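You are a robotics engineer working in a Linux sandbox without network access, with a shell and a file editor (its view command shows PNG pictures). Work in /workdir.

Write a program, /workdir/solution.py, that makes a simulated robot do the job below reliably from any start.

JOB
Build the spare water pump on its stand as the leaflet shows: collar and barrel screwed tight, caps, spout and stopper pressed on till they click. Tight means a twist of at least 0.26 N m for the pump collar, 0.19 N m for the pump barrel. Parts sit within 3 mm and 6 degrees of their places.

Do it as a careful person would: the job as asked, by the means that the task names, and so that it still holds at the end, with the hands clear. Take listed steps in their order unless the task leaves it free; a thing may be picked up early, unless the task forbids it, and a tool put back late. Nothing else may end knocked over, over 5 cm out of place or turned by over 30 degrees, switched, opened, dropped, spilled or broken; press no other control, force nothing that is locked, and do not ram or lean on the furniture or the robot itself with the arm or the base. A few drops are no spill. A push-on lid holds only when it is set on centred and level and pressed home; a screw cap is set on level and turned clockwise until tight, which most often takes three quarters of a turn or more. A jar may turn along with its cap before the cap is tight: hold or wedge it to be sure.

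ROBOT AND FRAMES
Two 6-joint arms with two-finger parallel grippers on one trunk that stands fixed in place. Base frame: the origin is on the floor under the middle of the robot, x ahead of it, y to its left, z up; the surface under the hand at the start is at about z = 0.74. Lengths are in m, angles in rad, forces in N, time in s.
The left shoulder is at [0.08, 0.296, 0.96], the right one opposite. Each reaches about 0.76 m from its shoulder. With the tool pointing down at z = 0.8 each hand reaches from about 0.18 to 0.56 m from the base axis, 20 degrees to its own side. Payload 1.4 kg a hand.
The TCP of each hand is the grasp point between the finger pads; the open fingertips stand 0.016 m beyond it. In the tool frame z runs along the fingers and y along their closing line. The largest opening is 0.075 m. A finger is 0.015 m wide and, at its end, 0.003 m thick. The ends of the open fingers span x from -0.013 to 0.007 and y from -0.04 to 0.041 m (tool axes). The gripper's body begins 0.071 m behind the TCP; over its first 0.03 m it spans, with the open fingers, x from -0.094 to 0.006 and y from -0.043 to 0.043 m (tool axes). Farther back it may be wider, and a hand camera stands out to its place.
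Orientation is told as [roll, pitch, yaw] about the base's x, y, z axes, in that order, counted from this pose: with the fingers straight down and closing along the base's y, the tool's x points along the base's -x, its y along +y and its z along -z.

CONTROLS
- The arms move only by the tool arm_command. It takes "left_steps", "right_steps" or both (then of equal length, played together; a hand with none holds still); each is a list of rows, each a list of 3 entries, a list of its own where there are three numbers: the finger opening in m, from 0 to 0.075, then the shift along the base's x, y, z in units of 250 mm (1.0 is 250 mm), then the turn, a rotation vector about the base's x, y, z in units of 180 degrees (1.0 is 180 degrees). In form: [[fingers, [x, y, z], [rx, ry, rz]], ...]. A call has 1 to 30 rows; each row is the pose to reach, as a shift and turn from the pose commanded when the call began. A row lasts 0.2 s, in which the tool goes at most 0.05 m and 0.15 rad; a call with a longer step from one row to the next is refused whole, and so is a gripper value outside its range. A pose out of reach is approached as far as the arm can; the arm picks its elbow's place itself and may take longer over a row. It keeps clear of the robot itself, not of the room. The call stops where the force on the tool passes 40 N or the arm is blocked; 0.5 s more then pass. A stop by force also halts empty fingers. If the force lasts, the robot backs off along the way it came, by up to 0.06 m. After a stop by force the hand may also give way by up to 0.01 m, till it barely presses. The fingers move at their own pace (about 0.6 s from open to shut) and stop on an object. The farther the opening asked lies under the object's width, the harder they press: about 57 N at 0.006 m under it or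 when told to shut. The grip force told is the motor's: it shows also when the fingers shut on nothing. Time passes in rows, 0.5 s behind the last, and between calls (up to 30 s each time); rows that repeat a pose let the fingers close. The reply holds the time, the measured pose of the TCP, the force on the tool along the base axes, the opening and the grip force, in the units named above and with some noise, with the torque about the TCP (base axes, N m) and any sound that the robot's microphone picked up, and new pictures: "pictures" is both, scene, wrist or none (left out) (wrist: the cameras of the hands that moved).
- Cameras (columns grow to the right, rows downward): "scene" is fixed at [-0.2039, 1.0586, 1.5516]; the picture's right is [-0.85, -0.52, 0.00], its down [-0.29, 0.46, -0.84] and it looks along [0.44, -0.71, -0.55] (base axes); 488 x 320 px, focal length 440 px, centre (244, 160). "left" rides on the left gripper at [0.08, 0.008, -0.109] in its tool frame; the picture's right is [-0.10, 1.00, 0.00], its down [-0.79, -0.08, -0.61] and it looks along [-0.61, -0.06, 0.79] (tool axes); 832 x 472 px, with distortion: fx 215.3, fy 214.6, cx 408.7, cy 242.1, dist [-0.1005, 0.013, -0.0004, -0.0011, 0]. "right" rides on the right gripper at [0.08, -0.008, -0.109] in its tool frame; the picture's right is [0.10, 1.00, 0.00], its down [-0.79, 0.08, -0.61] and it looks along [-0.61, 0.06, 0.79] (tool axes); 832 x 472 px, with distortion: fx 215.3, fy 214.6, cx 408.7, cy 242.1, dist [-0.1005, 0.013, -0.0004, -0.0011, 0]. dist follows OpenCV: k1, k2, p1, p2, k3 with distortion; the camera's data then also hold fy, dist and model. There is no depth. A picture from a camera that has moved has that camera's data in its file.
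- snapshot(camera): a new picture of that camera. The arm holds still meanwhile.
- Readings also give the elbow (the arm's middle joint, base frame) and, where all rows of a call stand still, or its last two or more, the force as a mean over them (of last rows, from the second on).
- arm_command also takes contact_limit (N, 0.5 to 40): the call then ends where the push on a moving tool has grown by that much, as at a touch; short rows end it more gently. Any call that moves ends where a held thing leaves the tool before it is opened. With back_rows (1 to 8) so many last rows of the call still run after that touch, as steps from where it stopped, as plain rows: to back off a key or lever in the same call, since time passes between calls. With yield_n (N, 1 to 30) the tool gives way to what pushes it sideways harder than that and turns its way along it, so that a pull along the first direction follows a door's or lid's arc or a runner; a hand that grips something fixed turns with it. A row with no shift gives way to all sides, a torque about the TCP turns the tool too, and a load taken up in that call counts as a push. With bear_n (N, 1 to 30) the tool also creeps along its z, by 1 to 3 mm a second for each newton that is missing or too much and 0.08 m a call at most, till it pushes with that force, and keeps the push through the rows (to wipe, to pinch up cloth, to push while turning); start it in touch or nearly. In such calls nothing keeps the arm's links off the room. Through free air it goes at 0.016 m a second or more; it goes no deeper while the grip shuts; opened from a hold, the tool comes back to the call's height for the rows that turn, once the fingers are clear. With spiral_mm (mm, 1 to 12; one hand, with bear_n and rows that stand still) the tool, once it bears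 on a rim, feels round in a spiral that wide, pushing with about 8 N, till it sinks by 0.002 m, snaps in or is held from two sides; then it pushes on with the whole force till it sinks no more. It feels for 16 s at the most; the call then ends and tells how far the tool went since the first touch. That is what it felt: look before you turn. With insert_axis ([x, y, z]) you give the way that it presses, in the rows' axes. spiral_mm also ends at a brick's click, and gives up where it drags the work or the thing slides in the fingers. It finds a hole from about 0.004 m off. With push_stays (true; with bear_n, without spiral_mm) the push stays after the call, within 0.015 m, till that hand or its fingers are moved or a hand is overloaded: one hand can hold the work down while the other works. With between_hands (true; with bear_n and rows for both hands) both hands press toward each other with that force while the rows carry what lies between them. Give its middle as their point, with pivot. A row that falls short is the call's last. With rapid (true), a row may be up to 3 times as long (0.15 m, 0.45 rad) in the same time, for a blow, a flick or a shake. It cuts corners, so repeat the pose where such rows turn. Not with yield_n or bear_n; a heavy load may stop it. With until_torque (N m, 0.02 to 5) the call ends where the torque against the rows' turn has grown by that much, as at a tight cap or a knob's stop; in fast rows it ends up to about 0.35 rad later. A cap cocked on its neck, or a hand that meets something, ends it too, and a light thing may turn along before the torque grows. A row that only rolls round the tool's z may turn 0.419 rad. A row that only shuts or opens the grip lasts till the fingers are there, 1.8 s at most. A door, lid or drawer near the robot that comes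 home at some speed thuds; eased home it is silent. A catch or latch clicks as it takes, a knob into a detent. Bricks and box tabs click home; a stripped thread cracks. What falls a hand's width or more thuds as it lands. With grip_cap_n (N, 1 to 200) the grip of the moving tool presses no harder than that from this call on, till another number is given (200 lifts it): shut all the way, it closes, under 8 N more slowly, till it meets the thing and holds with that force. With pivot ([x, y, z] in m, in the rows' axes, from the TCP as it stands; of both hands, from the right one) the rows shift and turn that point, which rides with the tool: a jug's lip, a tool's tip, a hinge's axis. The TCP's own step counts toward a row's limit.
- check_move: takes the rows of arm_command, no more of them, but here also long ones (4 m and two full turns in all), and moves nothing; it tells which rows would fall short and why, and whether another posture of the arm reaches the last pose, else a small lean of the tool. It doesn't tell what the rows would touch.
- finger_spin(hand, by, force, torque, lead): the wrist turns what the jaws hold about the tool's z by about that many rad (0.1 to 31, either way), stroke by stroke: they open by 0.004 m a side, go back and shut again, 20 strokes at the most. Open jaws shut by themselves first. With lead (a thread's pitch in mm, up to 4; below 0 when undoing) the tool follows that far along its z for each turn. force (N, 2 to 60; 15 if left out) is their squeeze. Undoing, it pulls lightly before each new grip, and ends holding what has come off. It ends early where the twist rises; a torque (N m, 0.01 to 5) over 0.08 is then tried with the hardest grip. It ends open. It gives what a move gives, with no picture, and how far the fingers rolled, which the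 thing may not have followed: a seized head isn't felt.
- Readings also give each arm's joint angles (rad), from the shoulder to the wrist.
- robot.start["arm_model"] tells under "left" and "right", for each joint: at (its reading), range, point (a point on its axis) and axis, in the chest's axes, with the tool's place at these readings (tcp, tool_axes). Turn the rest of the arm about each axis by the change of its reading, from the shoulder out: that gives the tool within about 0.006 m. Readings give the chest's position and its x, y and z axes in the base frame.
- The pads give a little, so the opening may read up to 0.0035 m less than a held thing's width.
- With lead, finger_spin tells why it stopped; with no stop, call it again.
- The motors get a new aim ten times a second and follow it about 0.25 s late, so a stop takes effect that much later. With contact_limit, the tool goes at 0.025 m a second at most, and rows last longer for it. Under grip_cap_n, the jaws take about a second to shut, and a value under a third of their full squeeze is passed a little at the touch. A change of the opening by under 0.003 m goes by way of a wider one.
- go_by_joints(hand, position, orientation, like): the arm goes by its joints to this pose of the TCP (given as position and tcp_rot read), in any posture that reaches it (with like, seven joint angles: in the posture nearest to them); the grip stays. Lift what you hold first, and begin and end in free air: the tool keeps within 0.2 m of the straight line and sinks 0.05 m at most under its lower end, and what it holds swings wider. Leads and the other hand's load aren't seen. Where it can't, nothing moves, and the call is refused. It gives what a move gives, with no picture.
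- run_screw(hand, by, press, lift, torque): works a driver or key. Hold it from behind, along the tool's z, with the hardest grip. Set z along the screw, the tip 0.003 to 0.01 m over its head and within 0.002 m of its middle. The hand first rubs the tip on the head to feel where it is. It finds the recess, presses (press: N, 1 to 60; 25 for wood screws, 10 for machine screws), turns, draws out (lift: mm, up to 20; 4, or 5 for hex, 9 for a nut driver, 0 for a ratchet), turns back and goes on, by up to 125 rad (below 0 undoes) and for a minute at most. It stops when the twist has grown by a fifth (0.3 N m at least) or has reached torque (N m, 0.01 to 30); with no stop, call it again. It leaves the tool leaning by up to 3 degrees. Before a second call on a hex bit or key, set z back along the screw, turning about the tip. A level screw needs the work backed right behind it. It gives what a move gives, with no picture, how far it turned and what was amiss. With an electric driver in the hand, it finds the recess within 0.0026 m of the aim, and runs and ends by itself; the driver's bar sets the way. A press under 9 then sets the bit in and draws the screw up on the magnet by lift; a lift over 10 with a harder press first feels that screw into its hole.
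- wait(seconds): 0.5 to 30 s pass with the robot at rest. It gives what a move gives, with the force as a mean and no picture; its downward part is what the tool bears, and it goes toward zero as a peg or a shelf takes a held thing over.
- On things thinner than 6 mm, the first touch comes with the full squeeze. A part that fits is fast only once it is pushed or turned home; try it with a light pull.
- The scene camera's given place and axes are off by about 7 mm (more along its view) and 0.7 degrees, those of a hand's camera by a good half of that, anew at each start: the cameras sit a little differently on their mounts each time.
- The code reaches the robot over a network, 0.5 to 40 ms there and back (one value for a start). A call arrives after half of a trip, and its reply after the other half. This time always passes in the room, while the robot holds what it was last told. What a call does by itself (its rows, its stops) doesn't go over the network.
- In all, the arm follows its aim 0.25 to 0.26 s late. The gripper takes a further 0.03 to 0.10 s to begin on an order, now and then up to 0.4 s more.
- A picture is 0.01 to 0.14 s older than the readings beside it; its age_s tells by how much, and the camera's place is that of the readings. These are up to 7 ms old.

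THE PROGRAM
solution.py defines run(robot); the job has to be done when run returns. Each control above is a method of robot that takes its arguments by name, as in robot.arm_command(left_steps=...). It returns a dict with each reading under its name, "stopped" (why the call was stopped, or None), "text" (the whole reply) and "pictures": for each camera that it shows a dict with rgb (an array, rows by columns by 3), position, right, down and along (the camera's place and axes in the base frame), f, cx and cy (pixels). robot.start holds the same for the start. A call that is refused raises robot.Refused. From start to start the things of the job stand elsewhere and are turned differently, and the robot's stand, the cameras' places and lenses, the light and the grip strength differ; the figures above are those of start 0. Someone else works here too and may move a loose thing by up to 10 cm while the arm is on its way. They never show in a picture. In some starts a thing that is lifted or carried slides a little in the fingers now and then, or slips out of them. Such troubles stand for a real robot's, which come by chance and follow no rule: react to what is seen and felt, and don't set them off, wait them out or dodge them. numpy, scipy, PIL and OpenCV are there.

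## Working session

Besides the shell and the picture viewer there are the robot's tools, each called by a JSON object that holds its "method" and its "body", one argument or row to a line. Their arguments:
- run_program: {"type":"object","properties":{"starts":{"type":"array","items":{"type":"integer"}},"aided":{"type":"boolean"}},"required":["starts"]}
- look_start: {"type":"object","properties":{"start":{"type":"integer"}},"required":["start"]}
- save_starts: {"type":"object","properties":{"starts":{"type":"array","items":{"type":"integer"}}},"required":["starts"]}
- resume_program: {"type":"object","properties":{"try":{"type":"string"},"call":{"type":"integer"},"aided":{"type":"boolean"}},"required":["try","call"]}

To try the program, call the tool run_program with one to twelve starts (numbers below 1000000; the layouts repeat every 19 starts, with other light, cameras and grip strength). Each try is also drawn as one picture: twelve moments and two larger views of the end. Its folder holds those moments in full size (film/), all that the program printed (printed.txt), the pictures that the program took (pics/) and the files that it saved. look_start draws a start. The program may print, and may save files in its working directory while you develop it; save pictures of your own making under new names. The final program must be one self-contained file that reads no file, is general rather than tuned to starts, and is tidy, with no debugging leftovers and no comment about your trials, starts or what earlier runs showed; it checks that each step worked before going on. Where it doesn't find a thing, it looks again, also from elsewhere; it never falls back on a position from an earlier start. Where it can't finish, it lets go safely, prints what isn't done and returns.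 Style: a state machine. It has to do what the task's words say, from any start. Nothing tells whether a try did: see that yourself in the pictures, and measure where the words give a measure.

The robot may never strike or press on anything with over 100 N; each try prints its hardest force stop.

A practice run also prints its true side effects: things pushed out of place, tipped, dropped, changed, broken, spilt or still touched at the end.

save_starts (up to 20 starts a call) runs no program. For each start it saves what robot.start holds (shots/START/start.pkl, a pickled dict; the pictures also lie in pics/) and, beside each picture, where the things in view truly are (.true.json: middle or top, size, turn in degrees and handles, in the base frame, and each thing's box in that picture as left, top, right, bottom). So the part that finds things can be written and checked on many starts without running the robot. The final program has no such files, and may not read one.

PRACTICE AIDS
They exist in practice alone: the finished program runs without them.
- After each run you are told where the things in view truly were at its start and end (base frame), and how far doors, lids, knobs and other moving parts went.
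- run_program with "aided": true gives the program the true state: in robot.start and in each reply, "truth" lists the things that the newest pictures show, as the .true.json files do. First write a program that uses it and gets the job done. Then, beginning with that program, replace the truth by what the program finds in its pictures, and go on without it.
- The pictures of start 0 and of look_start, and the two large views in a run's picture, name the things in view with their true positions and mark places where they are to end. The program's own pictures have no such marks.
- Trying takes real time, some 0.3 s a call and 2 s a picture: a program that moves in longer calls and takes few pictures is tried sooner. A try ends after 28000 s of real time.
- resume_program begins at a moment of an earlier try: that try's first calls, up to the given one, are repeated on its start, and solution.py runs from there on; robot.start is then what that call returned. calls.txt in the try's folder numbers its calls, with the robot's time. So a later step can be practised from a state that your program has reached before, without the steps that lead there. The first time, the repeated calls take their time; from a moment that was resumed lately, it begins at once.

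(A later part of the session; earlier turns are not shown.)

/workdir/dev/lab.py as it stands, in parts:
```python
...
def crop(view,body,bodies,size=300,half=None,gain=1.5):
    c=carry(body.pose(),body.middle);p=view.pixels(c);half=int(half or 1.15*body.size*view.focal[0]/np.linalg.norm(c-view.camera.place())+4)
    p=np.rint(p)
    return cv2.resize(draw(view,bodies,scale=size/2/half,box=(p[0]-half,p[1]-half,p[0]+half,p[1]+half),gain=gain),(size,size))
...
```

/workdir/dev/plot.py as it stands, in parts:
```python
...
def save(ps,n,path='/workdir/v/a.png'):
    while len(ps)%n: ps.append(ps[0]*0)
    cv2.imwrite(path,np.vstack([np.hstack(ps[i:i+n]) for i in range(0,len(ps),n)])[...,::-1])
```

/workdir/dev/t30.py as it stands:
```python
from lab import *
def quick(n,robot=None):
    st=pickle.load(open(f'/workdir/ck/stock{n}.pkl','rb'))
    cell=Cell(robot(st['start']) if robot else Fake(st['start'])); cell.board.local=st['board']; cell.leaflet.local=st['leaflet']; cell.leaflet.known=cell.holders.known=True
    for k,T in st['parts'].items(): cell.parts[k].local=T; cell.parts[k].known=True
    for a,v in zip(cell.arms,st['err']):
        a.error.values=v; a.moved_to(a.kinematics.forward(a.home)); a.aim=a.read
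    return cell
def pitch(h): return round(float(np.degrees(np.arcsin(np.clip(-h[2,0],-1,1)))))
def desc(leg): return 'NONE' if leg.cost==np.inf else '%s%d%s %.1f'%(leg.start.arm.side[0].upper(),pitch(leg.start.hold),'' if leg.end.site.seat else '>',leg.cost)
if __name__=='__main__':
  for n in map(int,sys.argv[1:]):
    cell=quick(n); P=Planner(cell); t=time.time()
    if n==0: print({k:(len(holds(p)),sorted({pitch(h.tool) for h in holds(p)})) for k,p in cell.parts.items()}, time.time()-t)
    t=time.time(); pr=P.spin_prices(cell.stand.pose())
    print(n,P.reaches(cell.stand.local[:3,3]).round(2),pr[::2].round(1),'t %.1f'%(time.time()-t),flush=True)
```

View /workdir/runs/037_start108/pics/593_right.png

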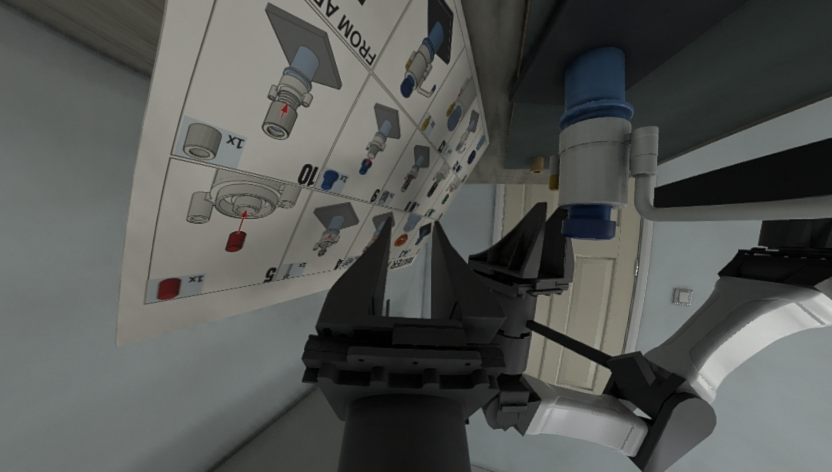

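View /workdir/runs/037_start104/pics/595_right.png

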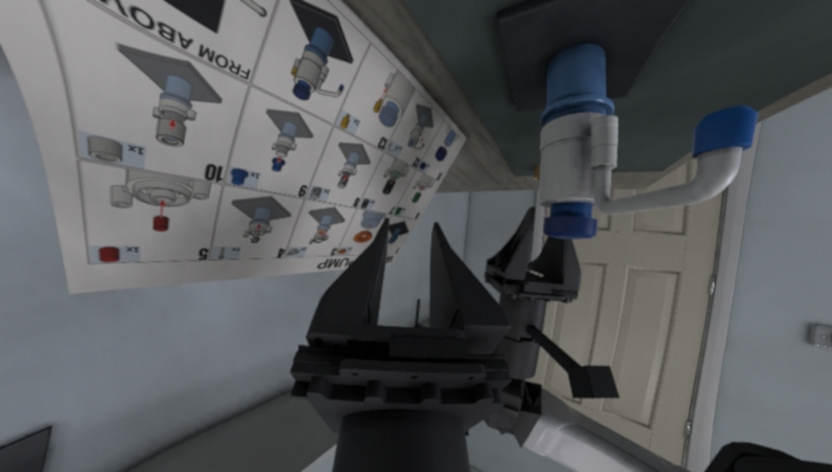

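```bash
cd /workdir; ls runs/037_start108; cat runs/037_start108/printed.txt; tail -20 runs/037_start108/calls.txt; cat src/20_parts*
```

```text
calls.txt
film
film.png
pics
printed.txt
solution.py
The seal is in place.
The collar is in place.
The tube is in place.
The pin is in place.
The valve cap is in place.
The spring is in place.
The bellows is in place.
The plunger is in place.
The barrel is in place.
The push cap is in place.
The spout is in place.
The stopper is in place.
The pump is built.
523 1363.6 s arm_command
524 1366.8 s arm_command
525 1366.8 s snapshot
526 1367.1 s snapshot
527 1370.5 s arm_command
528 1373.6 s arm_command
529 1376.8 s arm_command
530 1376.8 s snapshot
531 1377.1 s snapshot
532 1380.6 s arm_command
533 1383.8 s arm_command
534 1386.9 s arm_command
535 1389.2 s arm_command
536 1391.3 s arm_command
537 1392.4 s arm_command
538 1394.3 s arm_command
539 1394.4 s snapshot
540 1394.6 s snapshot
541 1398.8 s arm_command
542 1403.9 s arm_command


# ---------------------------------------------------------------- the kit

TABLE, BOARD_TOP = 0.740, 0.749

# A tint holds the weights of red, green and blue under which a thing is brighter than what is around it.
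LIGHT, DARK, BLUE = (0.33, 0.33, 0.33), (-0.33, -0.33, -0.33), (-0.7, 0.0, 0.8)
SPOUT_SOCKET, VENT_SOCKET = shift(0, -39.5 * MM, 13.6 * MM), shift(0, 37.8 * MM, 13.6 * MM)

# A finger's cuts across the tool's z: z, back edge, inner face, outer face.
FINGER = ((15.9, -5, 0.3, 2.7), (-12, -32.3, 0.7, 7.8), (-36, -59.2, 1.5, 17.5), (-50, -78, 1.5, 24))


def cup(radius, height, hole=0.0, floor=0.0, chamfer=1.2):
    """A round part with a chamfered top, and a hole that goes down to `floor`."""
    inside = [(hole, height), (hole, floor), (0, floor)] if hole else [(0, height)]
    outside = [(0, 0), (radius, 0), (radius, height - chamfer), (radius - chamfer, height)]
    return [(hole, 0)] + outside[1:] + inside[:1] if hole and not floor else outside + inside


def spout_solids():
    """The spout stands on its plug and points along -y."""
    bend = [(9.7 * np.cos(a), 49 + 9.7 * np.sin(a)) for a in np.linspace(0, np.pi / 2, 4)]
    path = [(0, 0, 27)] + [(0, y - 9.7, z) for y, z in bend] + [(0, -60.6 - y, z) for y, z in bend[::-1]]
    return pipe(path + [(0, -70.3, 44)], 5.1) + [
        Lathe([(0, 0), (5, 0), (5, 13.3), (8, 13.3), (8, 27), (0, 27)]),
        Lathe([(0, 30.5), (6.5, 30.5), (6.5, 44), (0, 44)], shift(0, -70.3 * MM), tint=BLUE)]


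def box(x, y, z, **options):
    return Block([(i, j, k) for i in x for j in y for k in z], **options)


@functools.lru_cache(64)
def finger_solids(gap, levels=FINGER[:3]):
    """Both fingers in the tool's frame."""
    return [Block([(x, side * (gap / 2 / MM + y), z) for z, back, inner, outer in pair
                   for x, y in ((6, inner), (6, outer), (back, inner), (back + 0.6 * (outer - 2.7), 0.86 * outer))],
                  lengthwise=True)
            for side in (1, -1) for pair in zip(levels, levels[1:])]


@functools.lru_cache(64)
def hand_solids(gap):
    """What lies behind the fingers: their roots, the rack, the gripper's body, the wrist and the camera."""
    width = max(46, gap / 2 / MM + 26)
    return finger_solids(gap, FINGER[2:]) + [
        box((-84, 6), (-width, width), (-72, -50)), box((-94, 6), (-43, 43), (-102, -71)),
        box((-76, -12), (-32, 32), (-190, -102)),
        Block([(x, y, z) for x, z in ((99, -95), (113, -114), (80, -145), (58, -122)) for y in (-30, 30)]),
        box((-12, 65), (-20, 20), (-135, -100))]


@functools.lru_cache(16)
def hand_skin(gap):
    """Points all over the hand."""
    return np.vstack([solid.skin(12 * MM) for solid in finger_solids(gap) + hand_solids(gap)])


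PLATFORM = [box((-80, 157), (-440, 440), (810, 858))]    # the robot's own deck
BOARD_SIZE, PLATE = np.array([409.5, 159.0]) * MM, np.array([69.6, 59.3, 11]) * MM
BOARD = [box((-409.5, 409.5), (-159, 159), (-0.4, 0), spacing=2)]
LEAFLET = [Block([(x, y, z) for x in (-210.5, 210.5) for y, z in ((-96.3, 4), (54.8, 265.4), (96.3, 4))], spacing=2.5)]

# In the board's frame: the sleeves fixed to it, and the corner beyond which the bench holds other equipment.
HOLDERS = [Lathe(cup(radius, height), shift(x * MM, y * MM))
           for x, y, radius, height in ((-330.5, 90.1, 13, 30), (320.6, -29.3, 9, 11.5),
                                        (240.3, 0.2, 10.6, 16.4), (240.3, -70, 8, 30))]
SPOUT_HOLDER = shift(240.3 * MM, 0.2 * MM, 3 * MM)
NEIGHBOUR = (0.48, 0.2)

# Redness and blueness against the board; the other parts are white or grey.
HUES = {"stand": (-0.17, 0.28), "seal": (0.67, -0.7), "pin": (1.11, -0.08), "plunger": (-0.49, 0.51),
        "valve cap": (-0.53, -0.34), "push cap": (-0.17, 0.45), "stopper": (0.28, -0.97)}

# The solids of each part, standing upright on its foot, and its tint.
SHAPES = {
    "stand": ([Lathe([(19, 11), (24, 11), (24, 63.1), (30.2, 63.1), (30.2, 66.1), (24.1, 66.1), (24.1, 89), (23, 90),
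                      (19, 90)]),
               box((-69.6, 69.6), (-59.3, 59.3), (0, 11), tint=DARK, spacing=1.5)], (-0.5, 0.1, 0.7)),
    "seal": ([Lathe([(12.7, 0), (18, 0), (18, 8.8), (23.7, 8.8), (23.7, 10.8), (12.7, 10.8)])], (0.8, 0.0, -0.7)),
    "collar": ([Lathe([(25, 0), (28.5, 0), (28.5, 19.5), (27.7, 20.3), (23.8, 20.3), (23.8, 28.9), (23.2, 29.5),
                       (20.9, 29.5), (20.9, 19.4), (8.1, 19.4), (8.1, 16.4), (25, 16.4)]),
                Lathe(cup(8.5, 20, 5.4, 2, 0.5), SPOUT_SOCKET), Lathe(cup(6.9, 20, 3.8, 2, 0.5), VENT_SOCKET)], LIGHT),
    "tube": ([Lathe([(0, 0), (7.6, 0), (7.6, 70), (13.6, 70), (13.6, 73.5), (10.6, 73.5), (10.6, 83.5), (7.3, 83.5),
                     (7.3, 74), (0, 74)])], LIGHT),
    "pin": ([Lathe(cup(6.5, 18))], (0.9, -0.5, -0.4)),
    "valve cap": ([Lathe([(11, 0), (13.4, 0), (13.4, 21.9), (12.4, 22.9), (2.2, 22.9), (2.2, 19), (11, 19)])],
                  (-0.7, 0.9, -0.2)),
    "spring": ([Lathe(cup(16, 34, 14.4, chamfer=0.4))], LIGHT),
    "bellows": ([Lathe([(18, 0), (20.1, 0), (20.1, 37.9), (18.3, 39.7), (0, 39.7), (0, 37), (18, 37)])], LIGHT),
    "plunger": ([Lathe([(20.5, 0), (23.5, 0), (23.5, 8.8), (16.8, 8.8), (16.8, 39.2), (16.2, 39.8), (0, 39.8),
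                        (0, 6.5), (20.5, 6.5)])], BLUE),
    "barrel": ([Lathe([(25, 0), (27.6, 0), (27.6, 48.5), (26.1, 50), (17.4, 50), (17.4, 46.5), (25, 46.5)])], LIGHT),
    "push cap": ([Lathe([(17.2, 0), (21.5, 0), (21.5, 13), (18, 16.6), (0, 16.6), (0, 10), (17.2, 10)])],
                 (-0.6, -0.4, 1.0)),
    "spout": (spout_solids(), LIGHT),
    "stopper": ([Lathe([(0, 0), (3.3, 0), (3.3, 8.7), (6.8, 8.7), (6.8, 22.2), (5, 24), (0, 24)])], (0.5, 0.4, -0.9)),
}
RAGGED = {"spring": (0.8, 0.1), "bellows": (0.15, 0.04)}    # coils and folds have no sharp outline


class Step(namedtuple("Step", "name joint host seat mouth grip width early slack")):
    """One step of the leaflet. Heights are those of the part's foot over the stand's foot.

    The part goes onto its `host`, touches the pump first at `mouth` and ends at `seat`. The pads take it
    `grip` over its foot, where it is `width` wide, and let it go `early` over its seat. Within `slack` of
    that height it is past every ledge that could hold it up."""


STEPS = {name: Step(name, joint, host, *np.array(sizes) * MM) for name, joint, host, *sizes in (
    ("stand", "stood", None, 0, 0, 81, 48.2, 0, 0),
    ("seal", "laid", "stand", 82, 90, 12, 47.4, 4, 2.5),
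    ("collar", "screwed", "stand", 77, 93, 12, 57, 6, 5),
    ("tube", "laid", "collar", 27, 96.4, 82, 21.2, 0, 7),
    ("pin", "laid", "tube", 101, 110.5, 15, 13, 3, 4),
    ("valve cap", "pressed", "tube", 101, 119, 17, 26.8, 0, 6),
    ("spring", "laid", "valve cap", 97, 124, 29, 32.6, 0, 8),
    ("bellows", "laid", "collar", 97, 131.3, 31, 40.2, 0, 6),
    ("plunger", "laid", "bellows", 130, 136.7, 31, 33.6, 0, 4),
    ("barrel", "screwed", "collar", 97, 170, 38, 55.2, 6, 2.4),
    ("push cap", "pressed", "plunger", 160, 170, 9, 43, 0, 6),
    ("spout", "pressed", "collar", 98, 110.6, 41, 10.2, 0, 7),
    ("stopper", "pressed", "collar", 102, 110, 19, 13.6, 0, 5))}
SOCKETS = {"spout": SPOUT_SOCKET, "stopper": VENT_SOCKET}
LEDGED = ("tube", "stopper")    # these have a ledge close under the fingertips
PLAIN = ("pin", "spring", "bellows")    # the outline of these is the same end for end
SPOUT_BEND = np.array([0, -6, 57.5]) * MM    # a second place to take the spout
LEAD = 3 * MM    # how far the screwed parts go down in one turn
PAD = 11 * MM    # how far beyond the TCP the pads take a part
```

```bash
cd /workdir; ls runs/037_start104/pics | tail -12; ls runs/037_start108/pics | tail -12; python -c "
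from PIL import Image
import glob
ims=[]
a=Image.open('runs/037_start108/pics/593_right.png').crop((490,90,690,250)).resize((800,640),Image.LANCZOS)
b=Image.open('runs/037_start104/pics/595_right.png').crop((480,90,680,250)).resize((800,640),Image.LANCZOS)
c=Image.new('RGB',(1600,640)); c.paste(a,(0,0)); c.paste(b,(800,0)); c.save('/tmp/z1.png')
"; tail -22 runs/037_start104/calls.txt
```

```text
579_left.json
579_left.png
581_right.json
581_right.png
584_right.json
584_right.png
585_left.json
585_left.png
594_left.json
594_left.png
595_right.json
595_right.png
577_right.json
577_right.png
578_left.json
578_left.png
583_right.json
583_right.png
584_left.json
584_left.png
592_left.json
592_left.png
593_right.json
593_right.png
520 1269.9 s snapshot
521 1278.1 s arm_command
522 1282.2 s arm_command
523 1282.2 s snapshot
524 1288.4 s arm_command
525 1288.4 s snapshot
526 1292.6 s arm_command
527 1295.7 s arm_command
528 1295.8 s snapshot
529 1296.2 s snapshot
530 1299.7 s arm_command
531 1302.8 s arm_command
532 1306.0 s arm_command
533 1308.3 s arm_command
534 1310.7 s arm_command
535 1312.4 s arm_command
536 1313.5 s arm_command
537 1315.5 s arm_command
538 1315.5 s snapshot
539 1315.9 s snapshot
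540 1319.9 s arm_command
541 1325.2 s arm_command
```

View /tmp/z1.png

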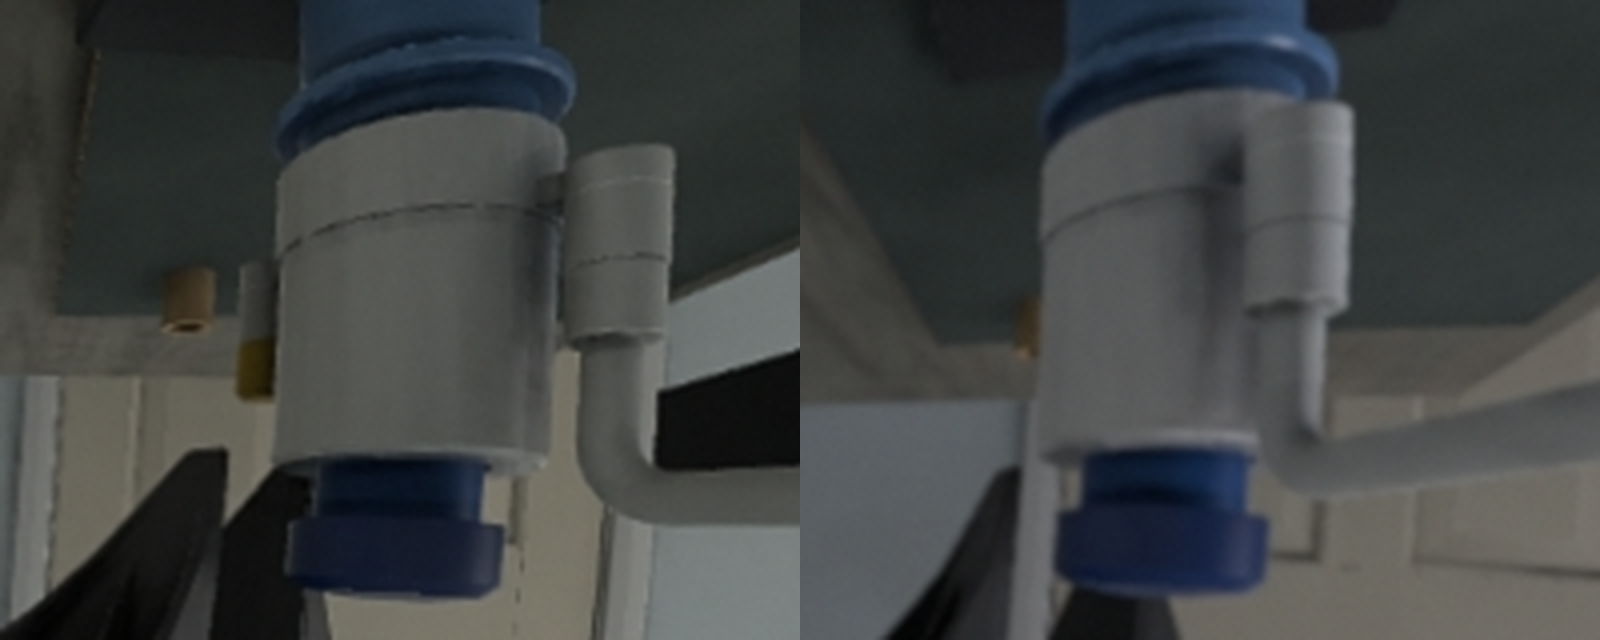

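View /workdir/runs/037_start104/film.png

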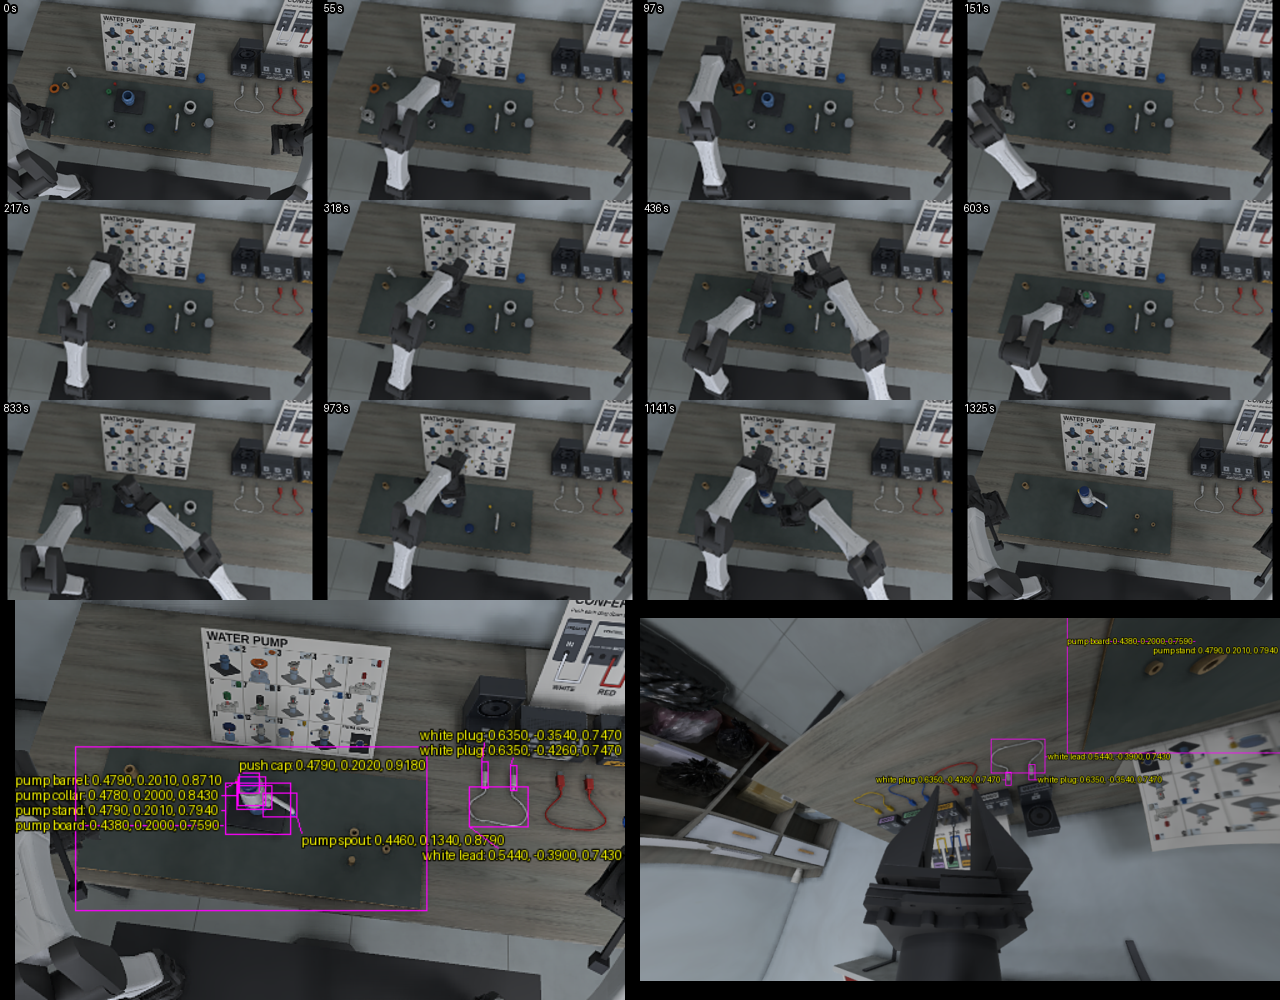

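```bash
cd /workdir; cat src/60_plan*
```

```text
# ---------------------------------------------------------------- keeping clear

class Shape:
    """The hand at an opening, and what it holds, as convex pieces in the tool's frame."""

    def __init__(self, gap, held=None):
        blocks = finger_solids(gap) + hand_solids(gap)
        if held:
            blocks.append(Block(carry(held.local, np.vstack([solid.hull for solid in held.solids])) / MM))
        planes = [np.unique(block.planes.round(6), axis=0) for block in blocks]
        self.planes = np.array([np.resize(piece, (max(map(len, planes)), 4)) for piece in planes])
        self.corners = np.vstack([block.hull for block in blocks])

    @staticmethod
    @functools.lru_cache(64)
    def empty(gap):
        return Shape(gap)

    def distances(self, points):
        """How far points are from the nearest piece, at the least; negative inside it."""
        return (self.planes[..., :3] @ points.T + self.planes[..., 3:]).max(1).min(0)


class Scene:
    """What one arm must keep clear of, as points. Each asks for some room and would like some more.

    The clouds in `close` are worked on and so may be come near; those in `more` count like any other thing."""

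    TIGHT, WIDE, FAR = (0.3 * MM, 3 * MM), (3 * MM, 9 * MM), (12 * MM, 12 * MM)
    LINK, HIGHEST = 0.05, BOARD_TOP + 0.088    # the radius of the arm's links; the top of the tallest loose part
    DECK = grid(0.165 - np.r_[0:0.1:0.02, 0.1:0.25:0.04], np.arange(-0.47, 0.48, 0.01), 0.858).reshape(-1, 3)
    MAST = np.linspace((-0.04, 0, 0.86), (-0.04, 0, 1.4), 19)
    FENCE = np.vstack([np.linspace((*a, z), (*b, z), count) for z in np.arange(0, 0.18, 0.02)
                       for x, y in [(NEIGHBOUR[0], NEIGHBOUR[1] + 0.3 * z)]
                       for a, b, count in (((-0.7, 0.42), (x, 0.42), 60), ((x, 0.42), (x, y), 12),
                                           ((x, y), (0.7, y), 12))])
    RIM = BOARD[0].skin(3 * MM)[(abs(BOARD[0].skin(3 * MM)[:, :2]) > BOARD_SIZE - MM).any(1)]

    def __init__(self, cell, arm, without=(), close=(), more=()):
        self.arm, board, other = arm, cell.board.pose(), cell.other(arm)
        self.to_board = inverse(board)
        clouds = [(points, self.TIGHT) for points in (*close, carry(board, self.RIM))]
        clouds += [(points, self.WIDE) for points in more]
        for body in cell.things():
            if body is cell.leaflet:
                clouds.append((carry(body.pose(), body.skin * [1.2, 1, 1]), (7 * MM, 9 * MM)))
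            elif body not in without and body is not arm.held:
                clouds.append((carry(body.pose(), body.skin), self.WIDE))
        columns = [each.kinematics.base * [1, 1, 0] + z * UP for each in cell.arms for z in np.arange(0.86, 1.02, 0.03)]
        limbs = np.vstack([columns, self.MAST, other.kinematics.links(other.joints(), 1)])
        clouds += [(self.DECK, self.FAR), (carry(board, self.FENCE), self.FAR),
                   (carry(other.pose(), hand_skin(round(other.gap, 2))), self.FAR), (limbs, (self.LINK + 0.01, 0.015))]
        self.points = np.vstack([points for points, _ in clouds])
        self.asked, self.liked = np.vstack([np.tile(room, (len(points), 1)) for points, room in clouds]).T
        self.tree = cKDTree(self.points)

    def room(self, tool, shape, joints, enough=1.0):
        """The clearance of the arm: 0 is the least that will do and 1 is ample."""
        local, reach = carry(inverse(tool), self.points), self.asked + enough * self.liked
        near = (np.maximum(shape.corners.min(0) - local, local - shape.corners.max(0)).max(1) < reach).nonzero()[0]
        corners = carry(self.to_board @ tool, shape.corners)
        floor = np.where((abs(corners[:, :2]) < BOARD_SIZE).all(1), 0, TABLE - BOARD_TOP)
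        gaps, nearest = self.tree.query(self.arm.kinematics.links(joints, 2), distance_upper_bound=0.16)
        nearest = nearest[gaps < 1]
        return min(((shape.distances(local[near]) - self.asked[near]) / self.liked[near]).min(initial=enough),
                   ((gaps[gaps < 1] - self.LINK - self.asked[nearest]) / self.liked[nearest]).min(initial=enough),
                   ((corners[:, 2] - floor).min() - self.TIGHT[0]) / self.TIGHT[1])


class Transit:
    """A way through free air, in straight stretches of the joints, above all that may stand on the bench."""

    def __init__(self, cell, arm):
        self.arm, self.scene = arm, Scene(cell, arm)
        self.shape = Shape(min(max(arm.gap, arm.opening), Arm.OPEN), arm.held)

    def probe(self, joints):
        """Where the hand is at these joint angles, its clearance, and its height over loose parts."""
        tool = self.arm.error.correct(self.arm.kinematics.forward(joints))[0]
        lowest = carry(tool, self.shape.corners)[:, 2].min()
        return tool, np.array([self.scene.room(tool, self.shape, joints, 5), (lowest - Scene.HIGHEST) / 0.012])

    def length(self, a, b):
        tools = [self.arm.kinematics.forward(q) for q in np.linspace(a, b, 4)]
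        return sum(self.apart(*pair) for pair in zip(tools, tools[1:]))

    @staticmethod
    def apart(A, B):
        return np.linalg.norm(A[:3, 3] - B[:3, 3]) + 0.08 * np.linalg.norm(A[:3, :3] - B[:3, :3])

    def stretch(self, a, b, ends, care):
        """Joint angles along a stretch, closer together near things; None if it comes too near."""
        length, done, path = self.length(a, b) + 1e-6, 0, []
        while True:
            tool, room = self.probe(a + (b - a) * done)
            wanted = np.min([spare - 0.25 + care * self.apart(tool, end) * np.array([25, 40])
                             for end, spare in ends], axis=0)
            if (room < np.minimum(wanted, [1.8 * care - 0.3, 1])).any():
                return None
            path.append(a + (b - a) * done)
            if done == 1:
                return path[1:]
            done = min(1, done + np.interp(room[0], (0, 5), (0.007, 0.04)) / length)

    def stops(self, joints, tool):
        """Postures that lead away from an end: raised, leant back, swung, drawn in, and moved aside."""
        drawn = np.r_[joints[0], self.arm.home[1:5], joints[5]]
        asides = [(0, 0, 0.04), (0, 0, 0.09), (0.04, 0, 0.02), (-0.04, 0, 0.02), (0, 0.04, 0.02), (0, -0.04, 0.02)]
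        return ([self.arm.joints_for(shift(*aside) @ tool) for aside in asides]
                + [joints - [base, lean, 0, 0, 0, 0] for base, lean in ((0, 0.12), (0, 0.3), (0.1, 0.1), (-0.1, 0.1))]
                + [drawn, (joints + drawn) / 2, drawn + [0, -0.55, 0.2, 0.1, 0, 0]])

    def path(self, goal, cares=(1, 0.4, 0.2, 0.03)):
        """The shortest chain of clear stretches, tried with less and less care; None if there is none."""
        nodes = [self.arm.joints(), self.arm.joints_for(goal)]
        ends = [self.probe(joints) for joints in nodes]
        nodes += [stop for joints, (tool, _) in zip(nodes, ends) for stop in self.stops(joints, tool)
                  if self.arm.kinematics.room(stop) > 0.03] + [self.arm.home]
        for care in cares:
            queue, paths = [(0, 0, 0, 0)], {}
            while queue and 1 not in paths:
                _, done, node, parent = heapq.heappop(queue)
                if node in paths:
                    continue
                stretch = self.stretch(nodes[parent], nodes[node], ends, care) if node else []
                if stretch is not None:
                    paths[node] = paths.get(parent, []) + stretch
                    for onward in set(range(len(nodes))) - set(paths):
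                        total = done + self.length(nodes[node], nodes[onward]) + 0.03
                        heapq.heappush(queue, (total + self.length(nodes[onward], nodes[1]), total, onward, node))
            if 1 in paths:
                return paths[1]
        return None

    def go(self, path):
        """Follow a path, and note the height at which the hand is free of what lies under its end."""
        aims = [self.arm.ahead(self.arm.kinematics.forward(joints)) for joints in path]
        self.arm.free = None
        self.arm.go(aims + aims[-1:])
        self.arm.free = self.arm.read[2, 3]


# ---------------------------------------------------------------- planning

SPINS = [pose(turn(k * 15 * DEG * UP)) for k in range(24)]
PITCHES = (0, 12, 24, 36, 44, 52, 65, 80, 100, 115, 130, 155, 180, -15, -50, -65, -100, -125)
Option = namedtuple("Option", "cost tool")


@functools.lru_cache(None)
def holds(part):
    """Ways to hold a part: poses of the tool in its frame. For a round part one direction stands for all."""
    step, found = STEPS[part.name], []
    by_foot = (2 * part.middle[2] - step.grip) * UP
    points = [step.grip * UP, by_foot] + [SPOUT_BEND] * (part.name == "spout")
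    for point, pitch, spin in itertools.product(points, PITCHES, SPINS[:1] if part.round else SPINS):
        if point is by_foot and abs(pitch) < 90:
            continue
        depth = PAD + 2.5 * MM * (abs(pitch) > 45 and step.width < 0.025)
        higher = 0.07 * MM * min(abs(pitch), 40) * (part.name in LEDGED and abs(pitch) < 60)
        tool = pose(t=point + higher * UP) @ spin @ pose(hand_axes(0, -pitch * DEG)) @ shift(z=-depth)
        back = UP if abs(pitch) < 90 else -tool[:3, 2]
        skins = [carry(inverse(tool), part.skin - height * back) for height in (0, 0.01, 0.02, 0.03)]
        if (-0.2 * MM < Shape.empty(step.width).distances(skins[0]).min() < (1.5 if point is by_foot else 5) * MM
                and Shape.empty(step.width + 0.012).distances(np.vstack(skins)).min() > 2.5 * MM):
            found.append(Option(abs(pitch - 5) / 50 + 0.3 * (pitch < 0) + 0.5 * (point is SPOUT_BEND), tool))
    return found


class Stance(namedtuple("Stance", "cost arm hold site spin opening")):
    """How an arm takes or leaves a part at a site."""

    def target(self):
        return self.site.pose() @ self.spin

    def tool(self):
        return self.target() @ (inverse(self.arm.held.local) if self.arm.held else self.hold)

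    def gate(self):
        """Where the move through free air ends."""
        return pose(t=self.site.way) @ self.tool()


def cost(option):
    return option.cost


def strain(kinematics, joints):
    """The cost of a posture: infinite if it's out of reach, small with a straight wrist."""
    room = kinematics.room(joints)
    if room < 0.04:
        return np.inf
    return (1 - ramp(room, 0.03, 0.3)) ** 2 + 0.2 * (joints[4] - np.pi / 2) ** 2 + 0.05 * joints[5] ** 2


class Site:
    """A place where a part is taken or left, in any of some spins, which have their prices.

    `pose` tells where it is as now believed; the hand comes and goes along `way`."""

    OPENINGS = ((0.018, 0), (0.012, 0.15), (0.008, 0.4), (0.005, 1.0))    # beyond the part's width, and their prices

    def __init__(self, cell, part, pose, way, prices=None, close=None, seat=False, more=()):
        self.part, self.pose, self.way, self.seat, self.rated = part, pose, way, seat, {}
        self.prices = np.zeros(len(SPINS) if part.round else 1) if prices is None else prices
        without = [part] + (cell.pump() if close else [])
        self.scenes = {arm: Scene(cell, arm, without, [*(close or ()), *more]) for arm in cell.arms}
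        self.screens = [cell.platform] + [cell.parts[name] for name in ("barrel", "push cap")
                                          if seat and part.name in SOCKETS]

    def rate(self, arm, tool):
        """The cost of having the tool there, and the opening to come with."""
        tools = [tool, lifted(tool, self.way[2] / 2), pose(t=self.way) @ tool]
        if tool[2, 2] > -0.1 or arm.kinematics.room(arm.kinematics.joints(tool)) < -0.15:
            return np.inf, 0
        joints = np.linspace(arm.joints_for(tools[0]), arm.joints_for(tools[2]), 3)
        price = max(strain(arm.kinematics, q) for q in joints[::2])
        scene, width, options = self.scenes[arm], STEPS[self.part.name].width, [(np.inf, 0)]
        shut = scene.room(tool, Shape.empty(width), joints[0]) if price < np.inf else 0
        if shut <= 0:
            return np.inf, 0
        unseen = hidden(carry(tools[1], arm.mount[:3, 3]), carry(self.pose(), [0.008 * UP]), self.screens)[0]
        price += 1.5 * unseen + 3 * self.seat * (1 - shut) ** 2
        for extra, surcharge in self.OPENINGS:
            opening, room = min(Arm.OPEN, width + extra), 1
            if price + surcharge >= min(options)[0]:
                break
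            for T, q in zip(tools, joints):
                room = min(room, scene.room(T, Shape.empty(opening), q)) if room > 0 else room
            options.append((price + surcharge + 2 * (1 - room) ** 2 if room > 0 else np.inf, opening))
        return min(options)

    def rating(self, arm, tool):
        key = arm, np.rint(tool * 1e4).astype(int).tobytes()
        if key not in self.rated:
            self.rated[key] = self.rate(arm, tool)
        return self.rated[key]

    def stance(self, arm, hold):
        """The best of the part's spins for an arm with a given hold."""
        place, best = self.pose(), Stance(np.inf, arm, hold, self, None, 0)
        for spin, price in zip(SPINS, self.prices):
            if price < best.cost:
                rating, opening = self.rating(arm, place @ spin @ hold)
                best = min(best, Stance(price + rating, arm, hold, self, spin, opening), key=cost)
        return best


Leg = namedtuple("Leg", "cost start end")
Stroke = namedtuple("Stroke", "cost stance sweep")


class Planner:
    """Chooses arms, holds, places to put things down, and places to look from."""

    RELAY = 2.5    # the cost of putting a part down and taking it anew
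    NEAR = 0.405    # within this distance of its base an arm can screw from above
    SPOTS = grid(np.arange(-0.39, 0.4, 0.015), np.arange(-0.135, 0.14, 0.015)).reshape(-1, 3)

    def __init__(self, cell):
        self.cell, self.spurned = cell, Counter()

    def reaches(self, points):
        """How far points of the board are from each arm's base."""
        points = carry(self.cell.board.pose(), points)
        return np.stack([np.linalg.norm((points - arm.kinematics.base)[..., :2], axis=-1) for arm in self.cell.arms])

    def pump_skin(self, without):
        return [carry(part.pose(), part.skin) for part in self.cell.pump() if part is not without]

    def source(self, part, more=()):
        """The site at which the part is now."""
        top = carry(part.pose(), part.skin)[:, 2].max() - carry(part.pose(), STEPS[part.name].grip * UP)[2]
        if part.parent is self.cell.stand:
            top = max(top, STEPS[part.name].mouth - part.local[2, 3] - 0.01)
        return Site(self.cell, part, part.pose, (top + 0.028) * UP,
                    close=self.pump_skin(part) if part.parent is self.cell.stand else None, more=more)

    def seat(self, part, prices=None, collar=None):
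        """The site of the part's place on the pump; given a pose of the collar's axes, on the pump as it will be."""
        cell, step = self.cell, STEPS[part.name]

        def place():
            if collar is None:
                return lifted(cell.seat(part), step.early)
            return lifted(collar @ SOCKETS[part.name], step.seat - SOCKETS[part.name][2, 3])

        close = self.pump_skin(part) if collar is None else [
            carry(lifted(collar, STEPS[name].seat), cell.parts[name].skin) for name in ("collar", "barrel", "push cap")]
        way = (step.mouth - step.seat - step.early + 0.022) * UP
        if part.name in SOCKETS:
            way = way + 0.012 * place()[:3, :3] @ unit(SOCKETS[part.name][:3, 3] * [1, 1, 0])
        return Site(cell, part, place, way, prices, close, seat=True)

    def spin_prices(self):
        """What it will cost to fit the spout and the stopper, for each spin of the collar."""
        stand, costs = self.cell.stand.pose(), np.zeros(len(SPINS))
        for part in map(self.cell.parts.get, SOCKETS):
            starts = self.starts(part) if part.known else self.anyhow(part)
            if part.round:
                starts += [start._replace(cost=start.cost + self.RELAY) for start in self.anyhow(part)]
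            costs += np.repeat([min(self.direct(starts, [self.seat(part, collar=stand @ spin)]).cost, 10)
                                for spin in SPINS[::2]], 2)
        costs = np.array([np.roll(costs, k) for k in (0, 1, -1)])
        return (costs.max(0) + costs.mean(0)) / 2

    def anyhow(self, part):
        """Each hold with each arm, wherever the part is; those that were tried before cost more."""
        return [Stance(hold.cost + 0.5 * self.spurned[arm, id(hold.tool)], arm, hold.tool, None, None, 0)
                for arm in self.cell.arms for hold in holds(part)]

    def starts(self, part, site=None):
        """The ways to take the part where it is, or at a site; if it's held, the way that it is held."""
        held = [Stance(0, arm, inverse(part.local), None, None, 0) for arm in self.cell.arms if arm.held is part]
        if held and not site:
            return held
        site = site or self.source(part)
        stances = [(site.stance(way.arm, way.hold), way.cost) for way in self.anyhow(part)]
        return [stance._replace(cost=stance.cost + price) for stance, price in stances if stance.cost < np.inf]

    @staticmethod
    def direct(starts, sites):
        """The cheapest way from any of the starts to any of the sites, without letting go."""
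        best = Leg(np.inf, None, None)
        for start in sorted(starts, key=cost):
            for site in sites if start.cost < best.cost else ():
                end = site.stance(start.arm, start.hold)
                best = min(best, Leg(start.cost + end.cost, start, end), key=cost)
        return best

    def spots(self, part, rest, avoid, count):
        """Free places for a part to rest on, well within reach of the arms and outside a polygon."""
        cell, size = self.cell, np.linalg.norm(carry(rest, part.skin)[:, :2], axis=1).max()
        taken = np.vstack([carry(body.local, body.skin) for body in cell.loose() + [cell.holders] if body is not part])
        free = cKDTree(taken[:, :2]).query(self.SPOTS[:, :2])[0] - size
        floors = cell.floor(self.SPOTS[:, None] + (size + 0.008) * RING)
        near, far = np.sort(self.reaches(self.SPOTS), axis=0)
        costs = (20 * np.maximum(far - 0.46, 0) + 3 * (1 - ramp(free, 0.012, 0.07)) ** 2
                 + 10 * np.maximum(0.3 - near, 0)
                 + 3 * ramp(np.linalg.norm(self.SPOTS - cell.stand.local[:3, 3], axis=1), 0.19, 0.11))
        costs[(free < 0.012) | (np.ptp(floors, axis=1) > 0) | (near > 0.5)
              | (carry(cell.board.pose(), self.SPOTS)[:, 0] < 0.235)] = np.inf
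        if avoid is not None:
            costs[outside(avoid, self.SPOTS) < size + 0.03] = np.inf
        places = []
        while len(places) < count and costs.min() < np.inf:
            places.append(pose(t=self.SPOTS[costs.argmin()] + floors[costs.argmin(), 0] * UP))
            costs[np.linalg.norm(self.SPOTS - places[-1][:3, 3], axis=1) < 0.07] = np.inf
        return places

    def spot(self, part, place):
        return Site(self.cell, part, lambda: self.cell.board.pose() @ place, 0.035 * UP)

    def stopovers(self, part, avoid=None):
        """Lists of sites to put a part down at: first upright ones, then those where it lies on its side."""
        for rest in (rest for rest in part.rests if rest[2, 2] > -0.8):
            upright = rest is part.rests[0]
            places = [SPOUT_HOLDER] if upright and part.name == "spout" else [
                place @ spin @ rest for place in self.spots(part, rest, avoid, 6 if upright else 3)
                for spin in (SPINS[:1] if upright and part.round else SPINS[::3])]
            yield [self.spot(part, place) for place in places]

    def route(self, part, prices=None):
        """The first leg of the part's way to its seat: straight there, or to where it is taken anew."""
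        starts, seat = self.starts(part), self.seat(part, prices)
        best = self.direct(starts, [seat])
        if not starts or best.cost <= self.RELAY + 1.2:
            return best
        for sites in self.stopovers(part):
            for site in sites:
                leg = self.direct(starts, [site])
                if leg.cost + self.RELAY < best.cost:
                    onward = self.direct(self.starts(part, site), [seat])
                    best = min(best, leg._replace(cost=leg.cost + self.RELAY + onward.cost), key=cost)
            if best.cost < np.inf:
                break
        return best

    def aside(self, part, avoid=None):
        """A leg that takes the part to any free place."""
        starts = self.starts(part)
        legs = (self.direct(starts, sites) for sites in self.stopovers(part, avoid))
        return next((leg for leg in legs if leg.end), Leg(np.inf, None, None))

    def hemmed(self, parts):
        """Those of the parts that will be hard to take once the ones before them are on the pump."""
        cell = self.cell
        for k, part in enumerate(parts[1:], 1):
            near = np.hypot(*(part.place() - cell.stand.place())[:2]) < 0.25
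            if near and part in cell.loose() and part.name != "spout":
                grown = [carry(cell.seat(earlier) @ shift(*aside), earlier.skin[::3]) for earlier in parts[:k]
                         for aside in 5 * MM * np.vstack([np.eye(3), -np.eye(2, 3)])]
                if min(map(cost, self.starts(part, self.source(part, grown))), default=np.inf) > 2.5:
                    yield part

    def workable(self):
        """Whether an arm can screw on the stand where it is, and reach both sockets."""
        return self.reaches(self.cell.stand.local[:3, 3]).min() < self.NEAR + 0.025 and self.spin_prices().min() < 8

    def lane(self, place):
        """The polygon that the stand's plate sweeps on its way to a place."""
        corners = self.cell.stand.solids[1].hull
        return ConvexHull(np.vstack([carry(T, corners) for T in (self.cell.stand.local, place)])[:, :2]).equations

    def berths(self):
        """Places for the stand within good reach, best first, with the parts that are in the way."""
        cell, stand, options = self.cell, self.cell.stand, []
        near, far = np.sort(self.reaches(self.SPOTS), axis=0)
        skins = {body: carry(body.local, body.skin[::5]) for body in cell.loose() + [cell.holders] if body is not stand}
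        handy = (near < self.NEAR) & (near > 0.31)
        for point, reach in zip(self.SPOTS[handy], far[handy]):
            place = pose(stand.local[:3, :3], point)
            lane = self.lane(place)
            blockers = [body for body, skin in skins.items() if outside(lane, skin).min() < 0.012
                        or np.linalg.norm((skin - point)[:, :2], axis=1).min() < 0.075]
            if ((abs(carry(place, stand.solids[1].hull)[:, :2]) < BOARD_SIZE - 5 * MM).all()
                    and not {cell.holders, cell.parts["spout"]} & set(blockers)):
                price = len(blockers) + 5 * np.linalg.norm(point - stand.local[:3, 3]) + 6 * reach
                options.append((price, place, blockers))
        return [option[1:] for option in sorted(options, key=lambda option: option[0])]

    def shove(self, place):
        """A leg that slides the stand to a place without turning it."""
        stand = self.cell.stand
        return self.direct(self.starts(stand), [self.spot(stand, place)])

    @staticmethod
    def rise(part):
        """How far the open hand must rise before it turns back around a screwed part."""
        return 0.0 * UP if part.round else 0.034 * UP

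    def stroke(self, part):
        """Where to grip a part from above so that it can be turned clockwise as far as possible."""
        def level():
            return self.cell.stand.pose() @ pose(turn(heading(part.local[:, 0]) * UP), part.local[:3, 3])

        site, turning = (Site(self.cell, part, level, way, close=self.pump_skin(part))
                         for way in (0.034 * UP, self.rise(part)))
        upright, options = [hold.tool for hold in holds(part) if hold.tool[2, 2] < -0.999], []
        for arm, hold, spin in itertools.product(self.cell.arms, upright, SPINS if part.round else SPINS[:1]):
            (rating, opening), steps = site.rating(arm, level() @ spin @ hold), 0
            if rating == np.inf:
                continue
            while steps < 12 and turning.rating(arm, level() @ spin @ SPINS[-steps - 1] @ hold)[0] < np.inf:
                steps += 1
            if steps > 2:
                options.append(Stroke(rating - steps + 20 * np.linalg.norm(arm.tool.place() - part.place()),
                                      Stance(0, arm, hold, site, spin, opening), steps * 15 * DEG))
        if not options:
            raise Setback(f"no arm can turn the {part.name}")
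        return min(options, key=cost)

    def lookouts(self, arm, point, avoid, partner):
        """Poses from which an arm sees a point well, across the line of sight from `partner`; the best come first."""
        cell, other = self.cell, self.cell.other(arm)
        across, options = heading(partner - point), []
        for bearing, distance, height, (aside, dip) in itertools.product(
                np.arange(24) * 15 * DEG, (0.22, 0.27, 0.33, 0.4), np.array([15, 28, 45]) * DEG,
                ((0, 70), (-0.65, 70), (0.65, 70), (-0.65, 48), (0.65, 48))):
            axes = hand_axes(bearing + np.pi + aside, height - dip * DEG)
            eye = point + distance * turn(bearing * UP) @ [np.cos(height), 0, np.sin(height)]
            tool = pose(axes, eye - axes @ arm.mount[:3, 3])
            joints = arm.kinematics.joints(tool)
            price = (strain(arm.kinematics, joints) + 0.6 * abs(joints - arm.home)[0] + 12 * distance + height
                     + 2.2 * np.cos(bearing - across) ** 2 + 0.3 * abs(aside))
            if price < np.inf:
                options.append(Option(price, tool))
        scene, shape, found = Scene(cell, arm, more=avoid), Shape.empty(round(max(arm.gap, Arm.NARROW), 3)), []
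        around = point + 0.012 * np.vstack([np.eye(3), -np.eye(3)])
        blockers = [body for body in cell.things() if body is not other.held]
        blockers += [cell.platform, other.fingers, other.hand]
        for price, tool in sorted(options, key=cost):
            joints, eye = arm.joints_for(tool), carry(tool, arm.mount[:3, 3])
            if (arm.kinematics.room(joints) > 0.05 and carry(tool, shape.corners)[:, 2].min() > Scene.HIGHEST + 0.02
                    and scene.room(tool, shape, joints, 2.5) >= 2.5):
                found.append(Option(price + 6 * hidden(eye, around + 0.03 * unit(eye - point), blockers).mean(), tool))
            if len(found) > 8 and sorted(found, key=cost)[8].cost < price:
                break
        return [option.tool for option in sorted(found, key=cost)]


def outside(polygon, points):
    """How far points lie outside a convex polygon, seen from above."""
    return (points[:, :2] @ polygon[:, :2].T + polygon[:, 2]).max(1)
```

```bash
cd /workdir; cat dev/t82.py; cat dev/dry.py; cat dev/build.sh; cat dev/ed.py; wc -l src/*
```

```text
import sys
from dry import *
q=dry.__globals__['quick']
ST=[pickle.load(open(f'/workdir/ck/stock{n}.pkl','rb')) for n in range(19)]
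def q2(seed,R):
    rng=np.random.default_rng(seed); a=rng.integers(19); cell=q(a,R); placed=[cell.holders,cell.parts['spout']]
    skin=lambda b: carry(b.local,b.skin)[:,:2]
    for name,p in cell.parts.items():
        if name=='spout': continue
        for k in range(500):
            T=ST[rng.integers(19)]['parts'][name]
            if tilt(T)<0.02 and abs(T[2,3])<0.002:
                T=pose(t=np.r_[rng.normal(0,0.02,2),0])@T@pose(turn(rng.uniform(0,7)*UP))
                if (abs(carry(T,p.skin)[:,:2])>BOARD_SIZE).any(): continue
            p.local=T; W=carry(cell.board.pose(),carry(T,p.middle))
            if min(cKDTree(skin(b)).query(skin(p))[0].min() for b in placed)>0.014 and W[0]>0.195 and (np.linalg.norm((T-cell.stand.local)[:2,3])>0.07 or p is cell.stand) and min(np.hypot(*(W-x.kinematics.base)[:2]) for x in cell.arms)<0.62: break
        placed.append(p)
    return cell
dry.__globals__['quick']=q2
if __name__=='__main__':
    for s in sys.argv[1:]: dry(int(s))
from t30 import *
class Sim:
    class Refused(Exception): pass
    def __init__(s,start): s.start=start; s.n=0; s.rows=0; s.pics=0; s.turned=Counter()
    def arm_command(s,**kw):
        side='left' if 'left_steps' in kw else 'right'; rows=kw[side+'_steps']; cell=s.job.cell; arm=cell.arms[side=='right']; s.n+=1; s.rows+=len(rows)
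        assert 1<=len(rows)<=30
        prev=arm.aim; text=''; stopped=None
        for f,t,r in rows:
            T=pose(turn(np.array(r)*np.pi)@arm.aim[:3,:3],arm.aim[:3,3]+np.array(t)*0.25)
            assert np.linalg.norm((T-prev)[:3,3])<0.05 and np.linalg.norm(rotvec(T[:3,:3]@prev[:3,:3].T))<0.15
            if arm.kinematics.room(arm.kinematics.joints(T))<-0.03: text='out of reach'; print('   OOR',arm.kinematics.joints(T)); T=prev; break
            if 'until_torque' in kw:
                p=s.job.todo[0]
                if s.turned[p]>4*np.pi: stopped='torque'; T=prev; break
                s.turned[p]+=np.linalg.norm(rotvec(T[:3,:3]@prev[:3,:3].T))
            prev=T
        if arm.held:
            p=arm.held; st=STEPS[p.name]
            if p is not cell.stand:
                true=arm.error.correct(T)[0]@arm.tool.local@p.local; D=inverse(cell.seat(p))@true
                if np.hypot(*D[:2,3])<0.005 and D[2,3]<st.early:
                    T=lifted(T,st.early-D[2,3]); text+='snap' if st.joint=='pressed' else ''
        R=T[:3,:3]@np.diag([-1.,1,-1]); rpy=[np.arctan2(R[2,1],R[2,2]),-np.arcsin(R[2,0]),np.arctan2(R[1,0],R[0,0])]
        gap=f if f>0 else STEPS[s.target.name].width-0.001
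        return {**cell.readings,side+'_position':T[:3,3],side+'_tcp_rot':rpy,side+'_finger_gap':gap,'text':text,'stopped':stopped}
def dry(n):
    cell=quick(n,Sim); R=cell.robot
    for a in cell.arms:
        T=a.read; Q=T[:3,:3]@np.diag([-1.,1,-1]); cell.readings[a.side+'_position']=T[:3,3]; cell.readings[a.side+'_tcp_rot']=[np.arctan2(Q[2,1],Q[2,2]),-np.arcsin(Q[2,0]),np.arctan2(Q[1,0],Q[0,0])]
    cell.belief.spread*=0; cell.belief.spread+=np.eye(len(cell.belief.spread))*1e-12
    job=Job.__new__(Job); Cell_=Cell; globals_=Job.__init__.__globals__; globals_['Cell']=lambda r:cell; job.__init__(R); globals_['Cell']=Cell_; R.job=job
    def see(arm,focus=(),view=None): R.pics+=1; return {b:0.8 for b in focus}
    cell.see=see; cell.inspect=lambda a,f=(),l=0:see(a,f); cell.find_spin=cell.examine=lambda a,p:see(a,[p]); job.survey=job.plan; job.PATIENCE=5; log=[]
    co=job.close_on
    def close_on(st): R.target=st.site.part; co(st)
    job.close_on=close_on
    def wrapd(name,f):
        g=getattr(job,name)
        def h(*a,**k): f(*a,**k); return g(*a,**k)
        setattr(job,name,h)
    wrapd('take',lambda st:log.append('%s:%s%d/%d(%.1f)'%(st.site.part.name[:5],st.arm.side[0].upper(),pitch(st.hold),(st.opening-STEPS[st.site.part.name].width)*1000+.5,st.cost)))
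    wrapd('set_down',lambda:log.append('v'))
    wrapd('fit',lambda:log.append('>%.1f'%job.leg.end.cost))
    wrapd('slide',lambda:log.append('SLIDE%.0f'%(1000*np.linalg.norm(job.leg.end.target()[:3,3]-cell.stand.place()))))
    lo=job.planner.lookouts
    def lookout(arm,p,av,e):
        return lo(arm,p,av)
    wa=job.watch
    def watch(arm,p,av,e): wa(arm,p,av,e); d=arm.camera.place()-p; log.append('o%d/%d'%(100*np.linalg.norm(d),abs(wrap(heading(d)-heading(e-p)))/DEG))
    job.watch=watch
    globals_['print']=lambda *a: None if 'in place' in str(a[0]) else log.append(' '.join(map(str,a)))
    t=time.time(); job.run(); del globals_['print']
    print(n,' '.join(log),'| strokes',[job.strokes[cell.parts[k]] for k in('collar','barrel')],'calls',R.n,'rows',R.rows,'pics',R.pics,'t %.0f'%(time.time()-t),flush=True)
if __name__=='__main__':
    for n in map(int,sys.argv[1:]): dry(n)
#!/bin/bash
cd /workdir; cat src/*.py > solution.py; python -c "import ast;ast.parse(open('solution.py').read())"; wc -l solution.py
import glob
def sub(p,a,b,n=1):
    p=glob.glob(f'/workdir/src/{p}*.py')[0]; s=open(p).read(); assert s.count(a)>=1,(p,a); assert n!=1 or s.count(a)==1,('ambiguous',p,a); open(p,'w').write(s.replace(a,b))
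def between(p,a,b,new):
    p=glob.glob(f'/workdir/src/{p}*.py')[0]; s=open(p).read(); i=s.index(a); j=s.index(b,i) if b else len(s); open(p,'w').write(s[:i]+new+s[j:])
   239 src/10_geometry.py
   131 src/20_parts.py
   424 src/30_vision.py
   261 src/35_search.py
   116 src/40_arm.py
   411 src/50_hand.py
   486 src/60_plan.py
   444 src/70_job.py
  2512 total
```

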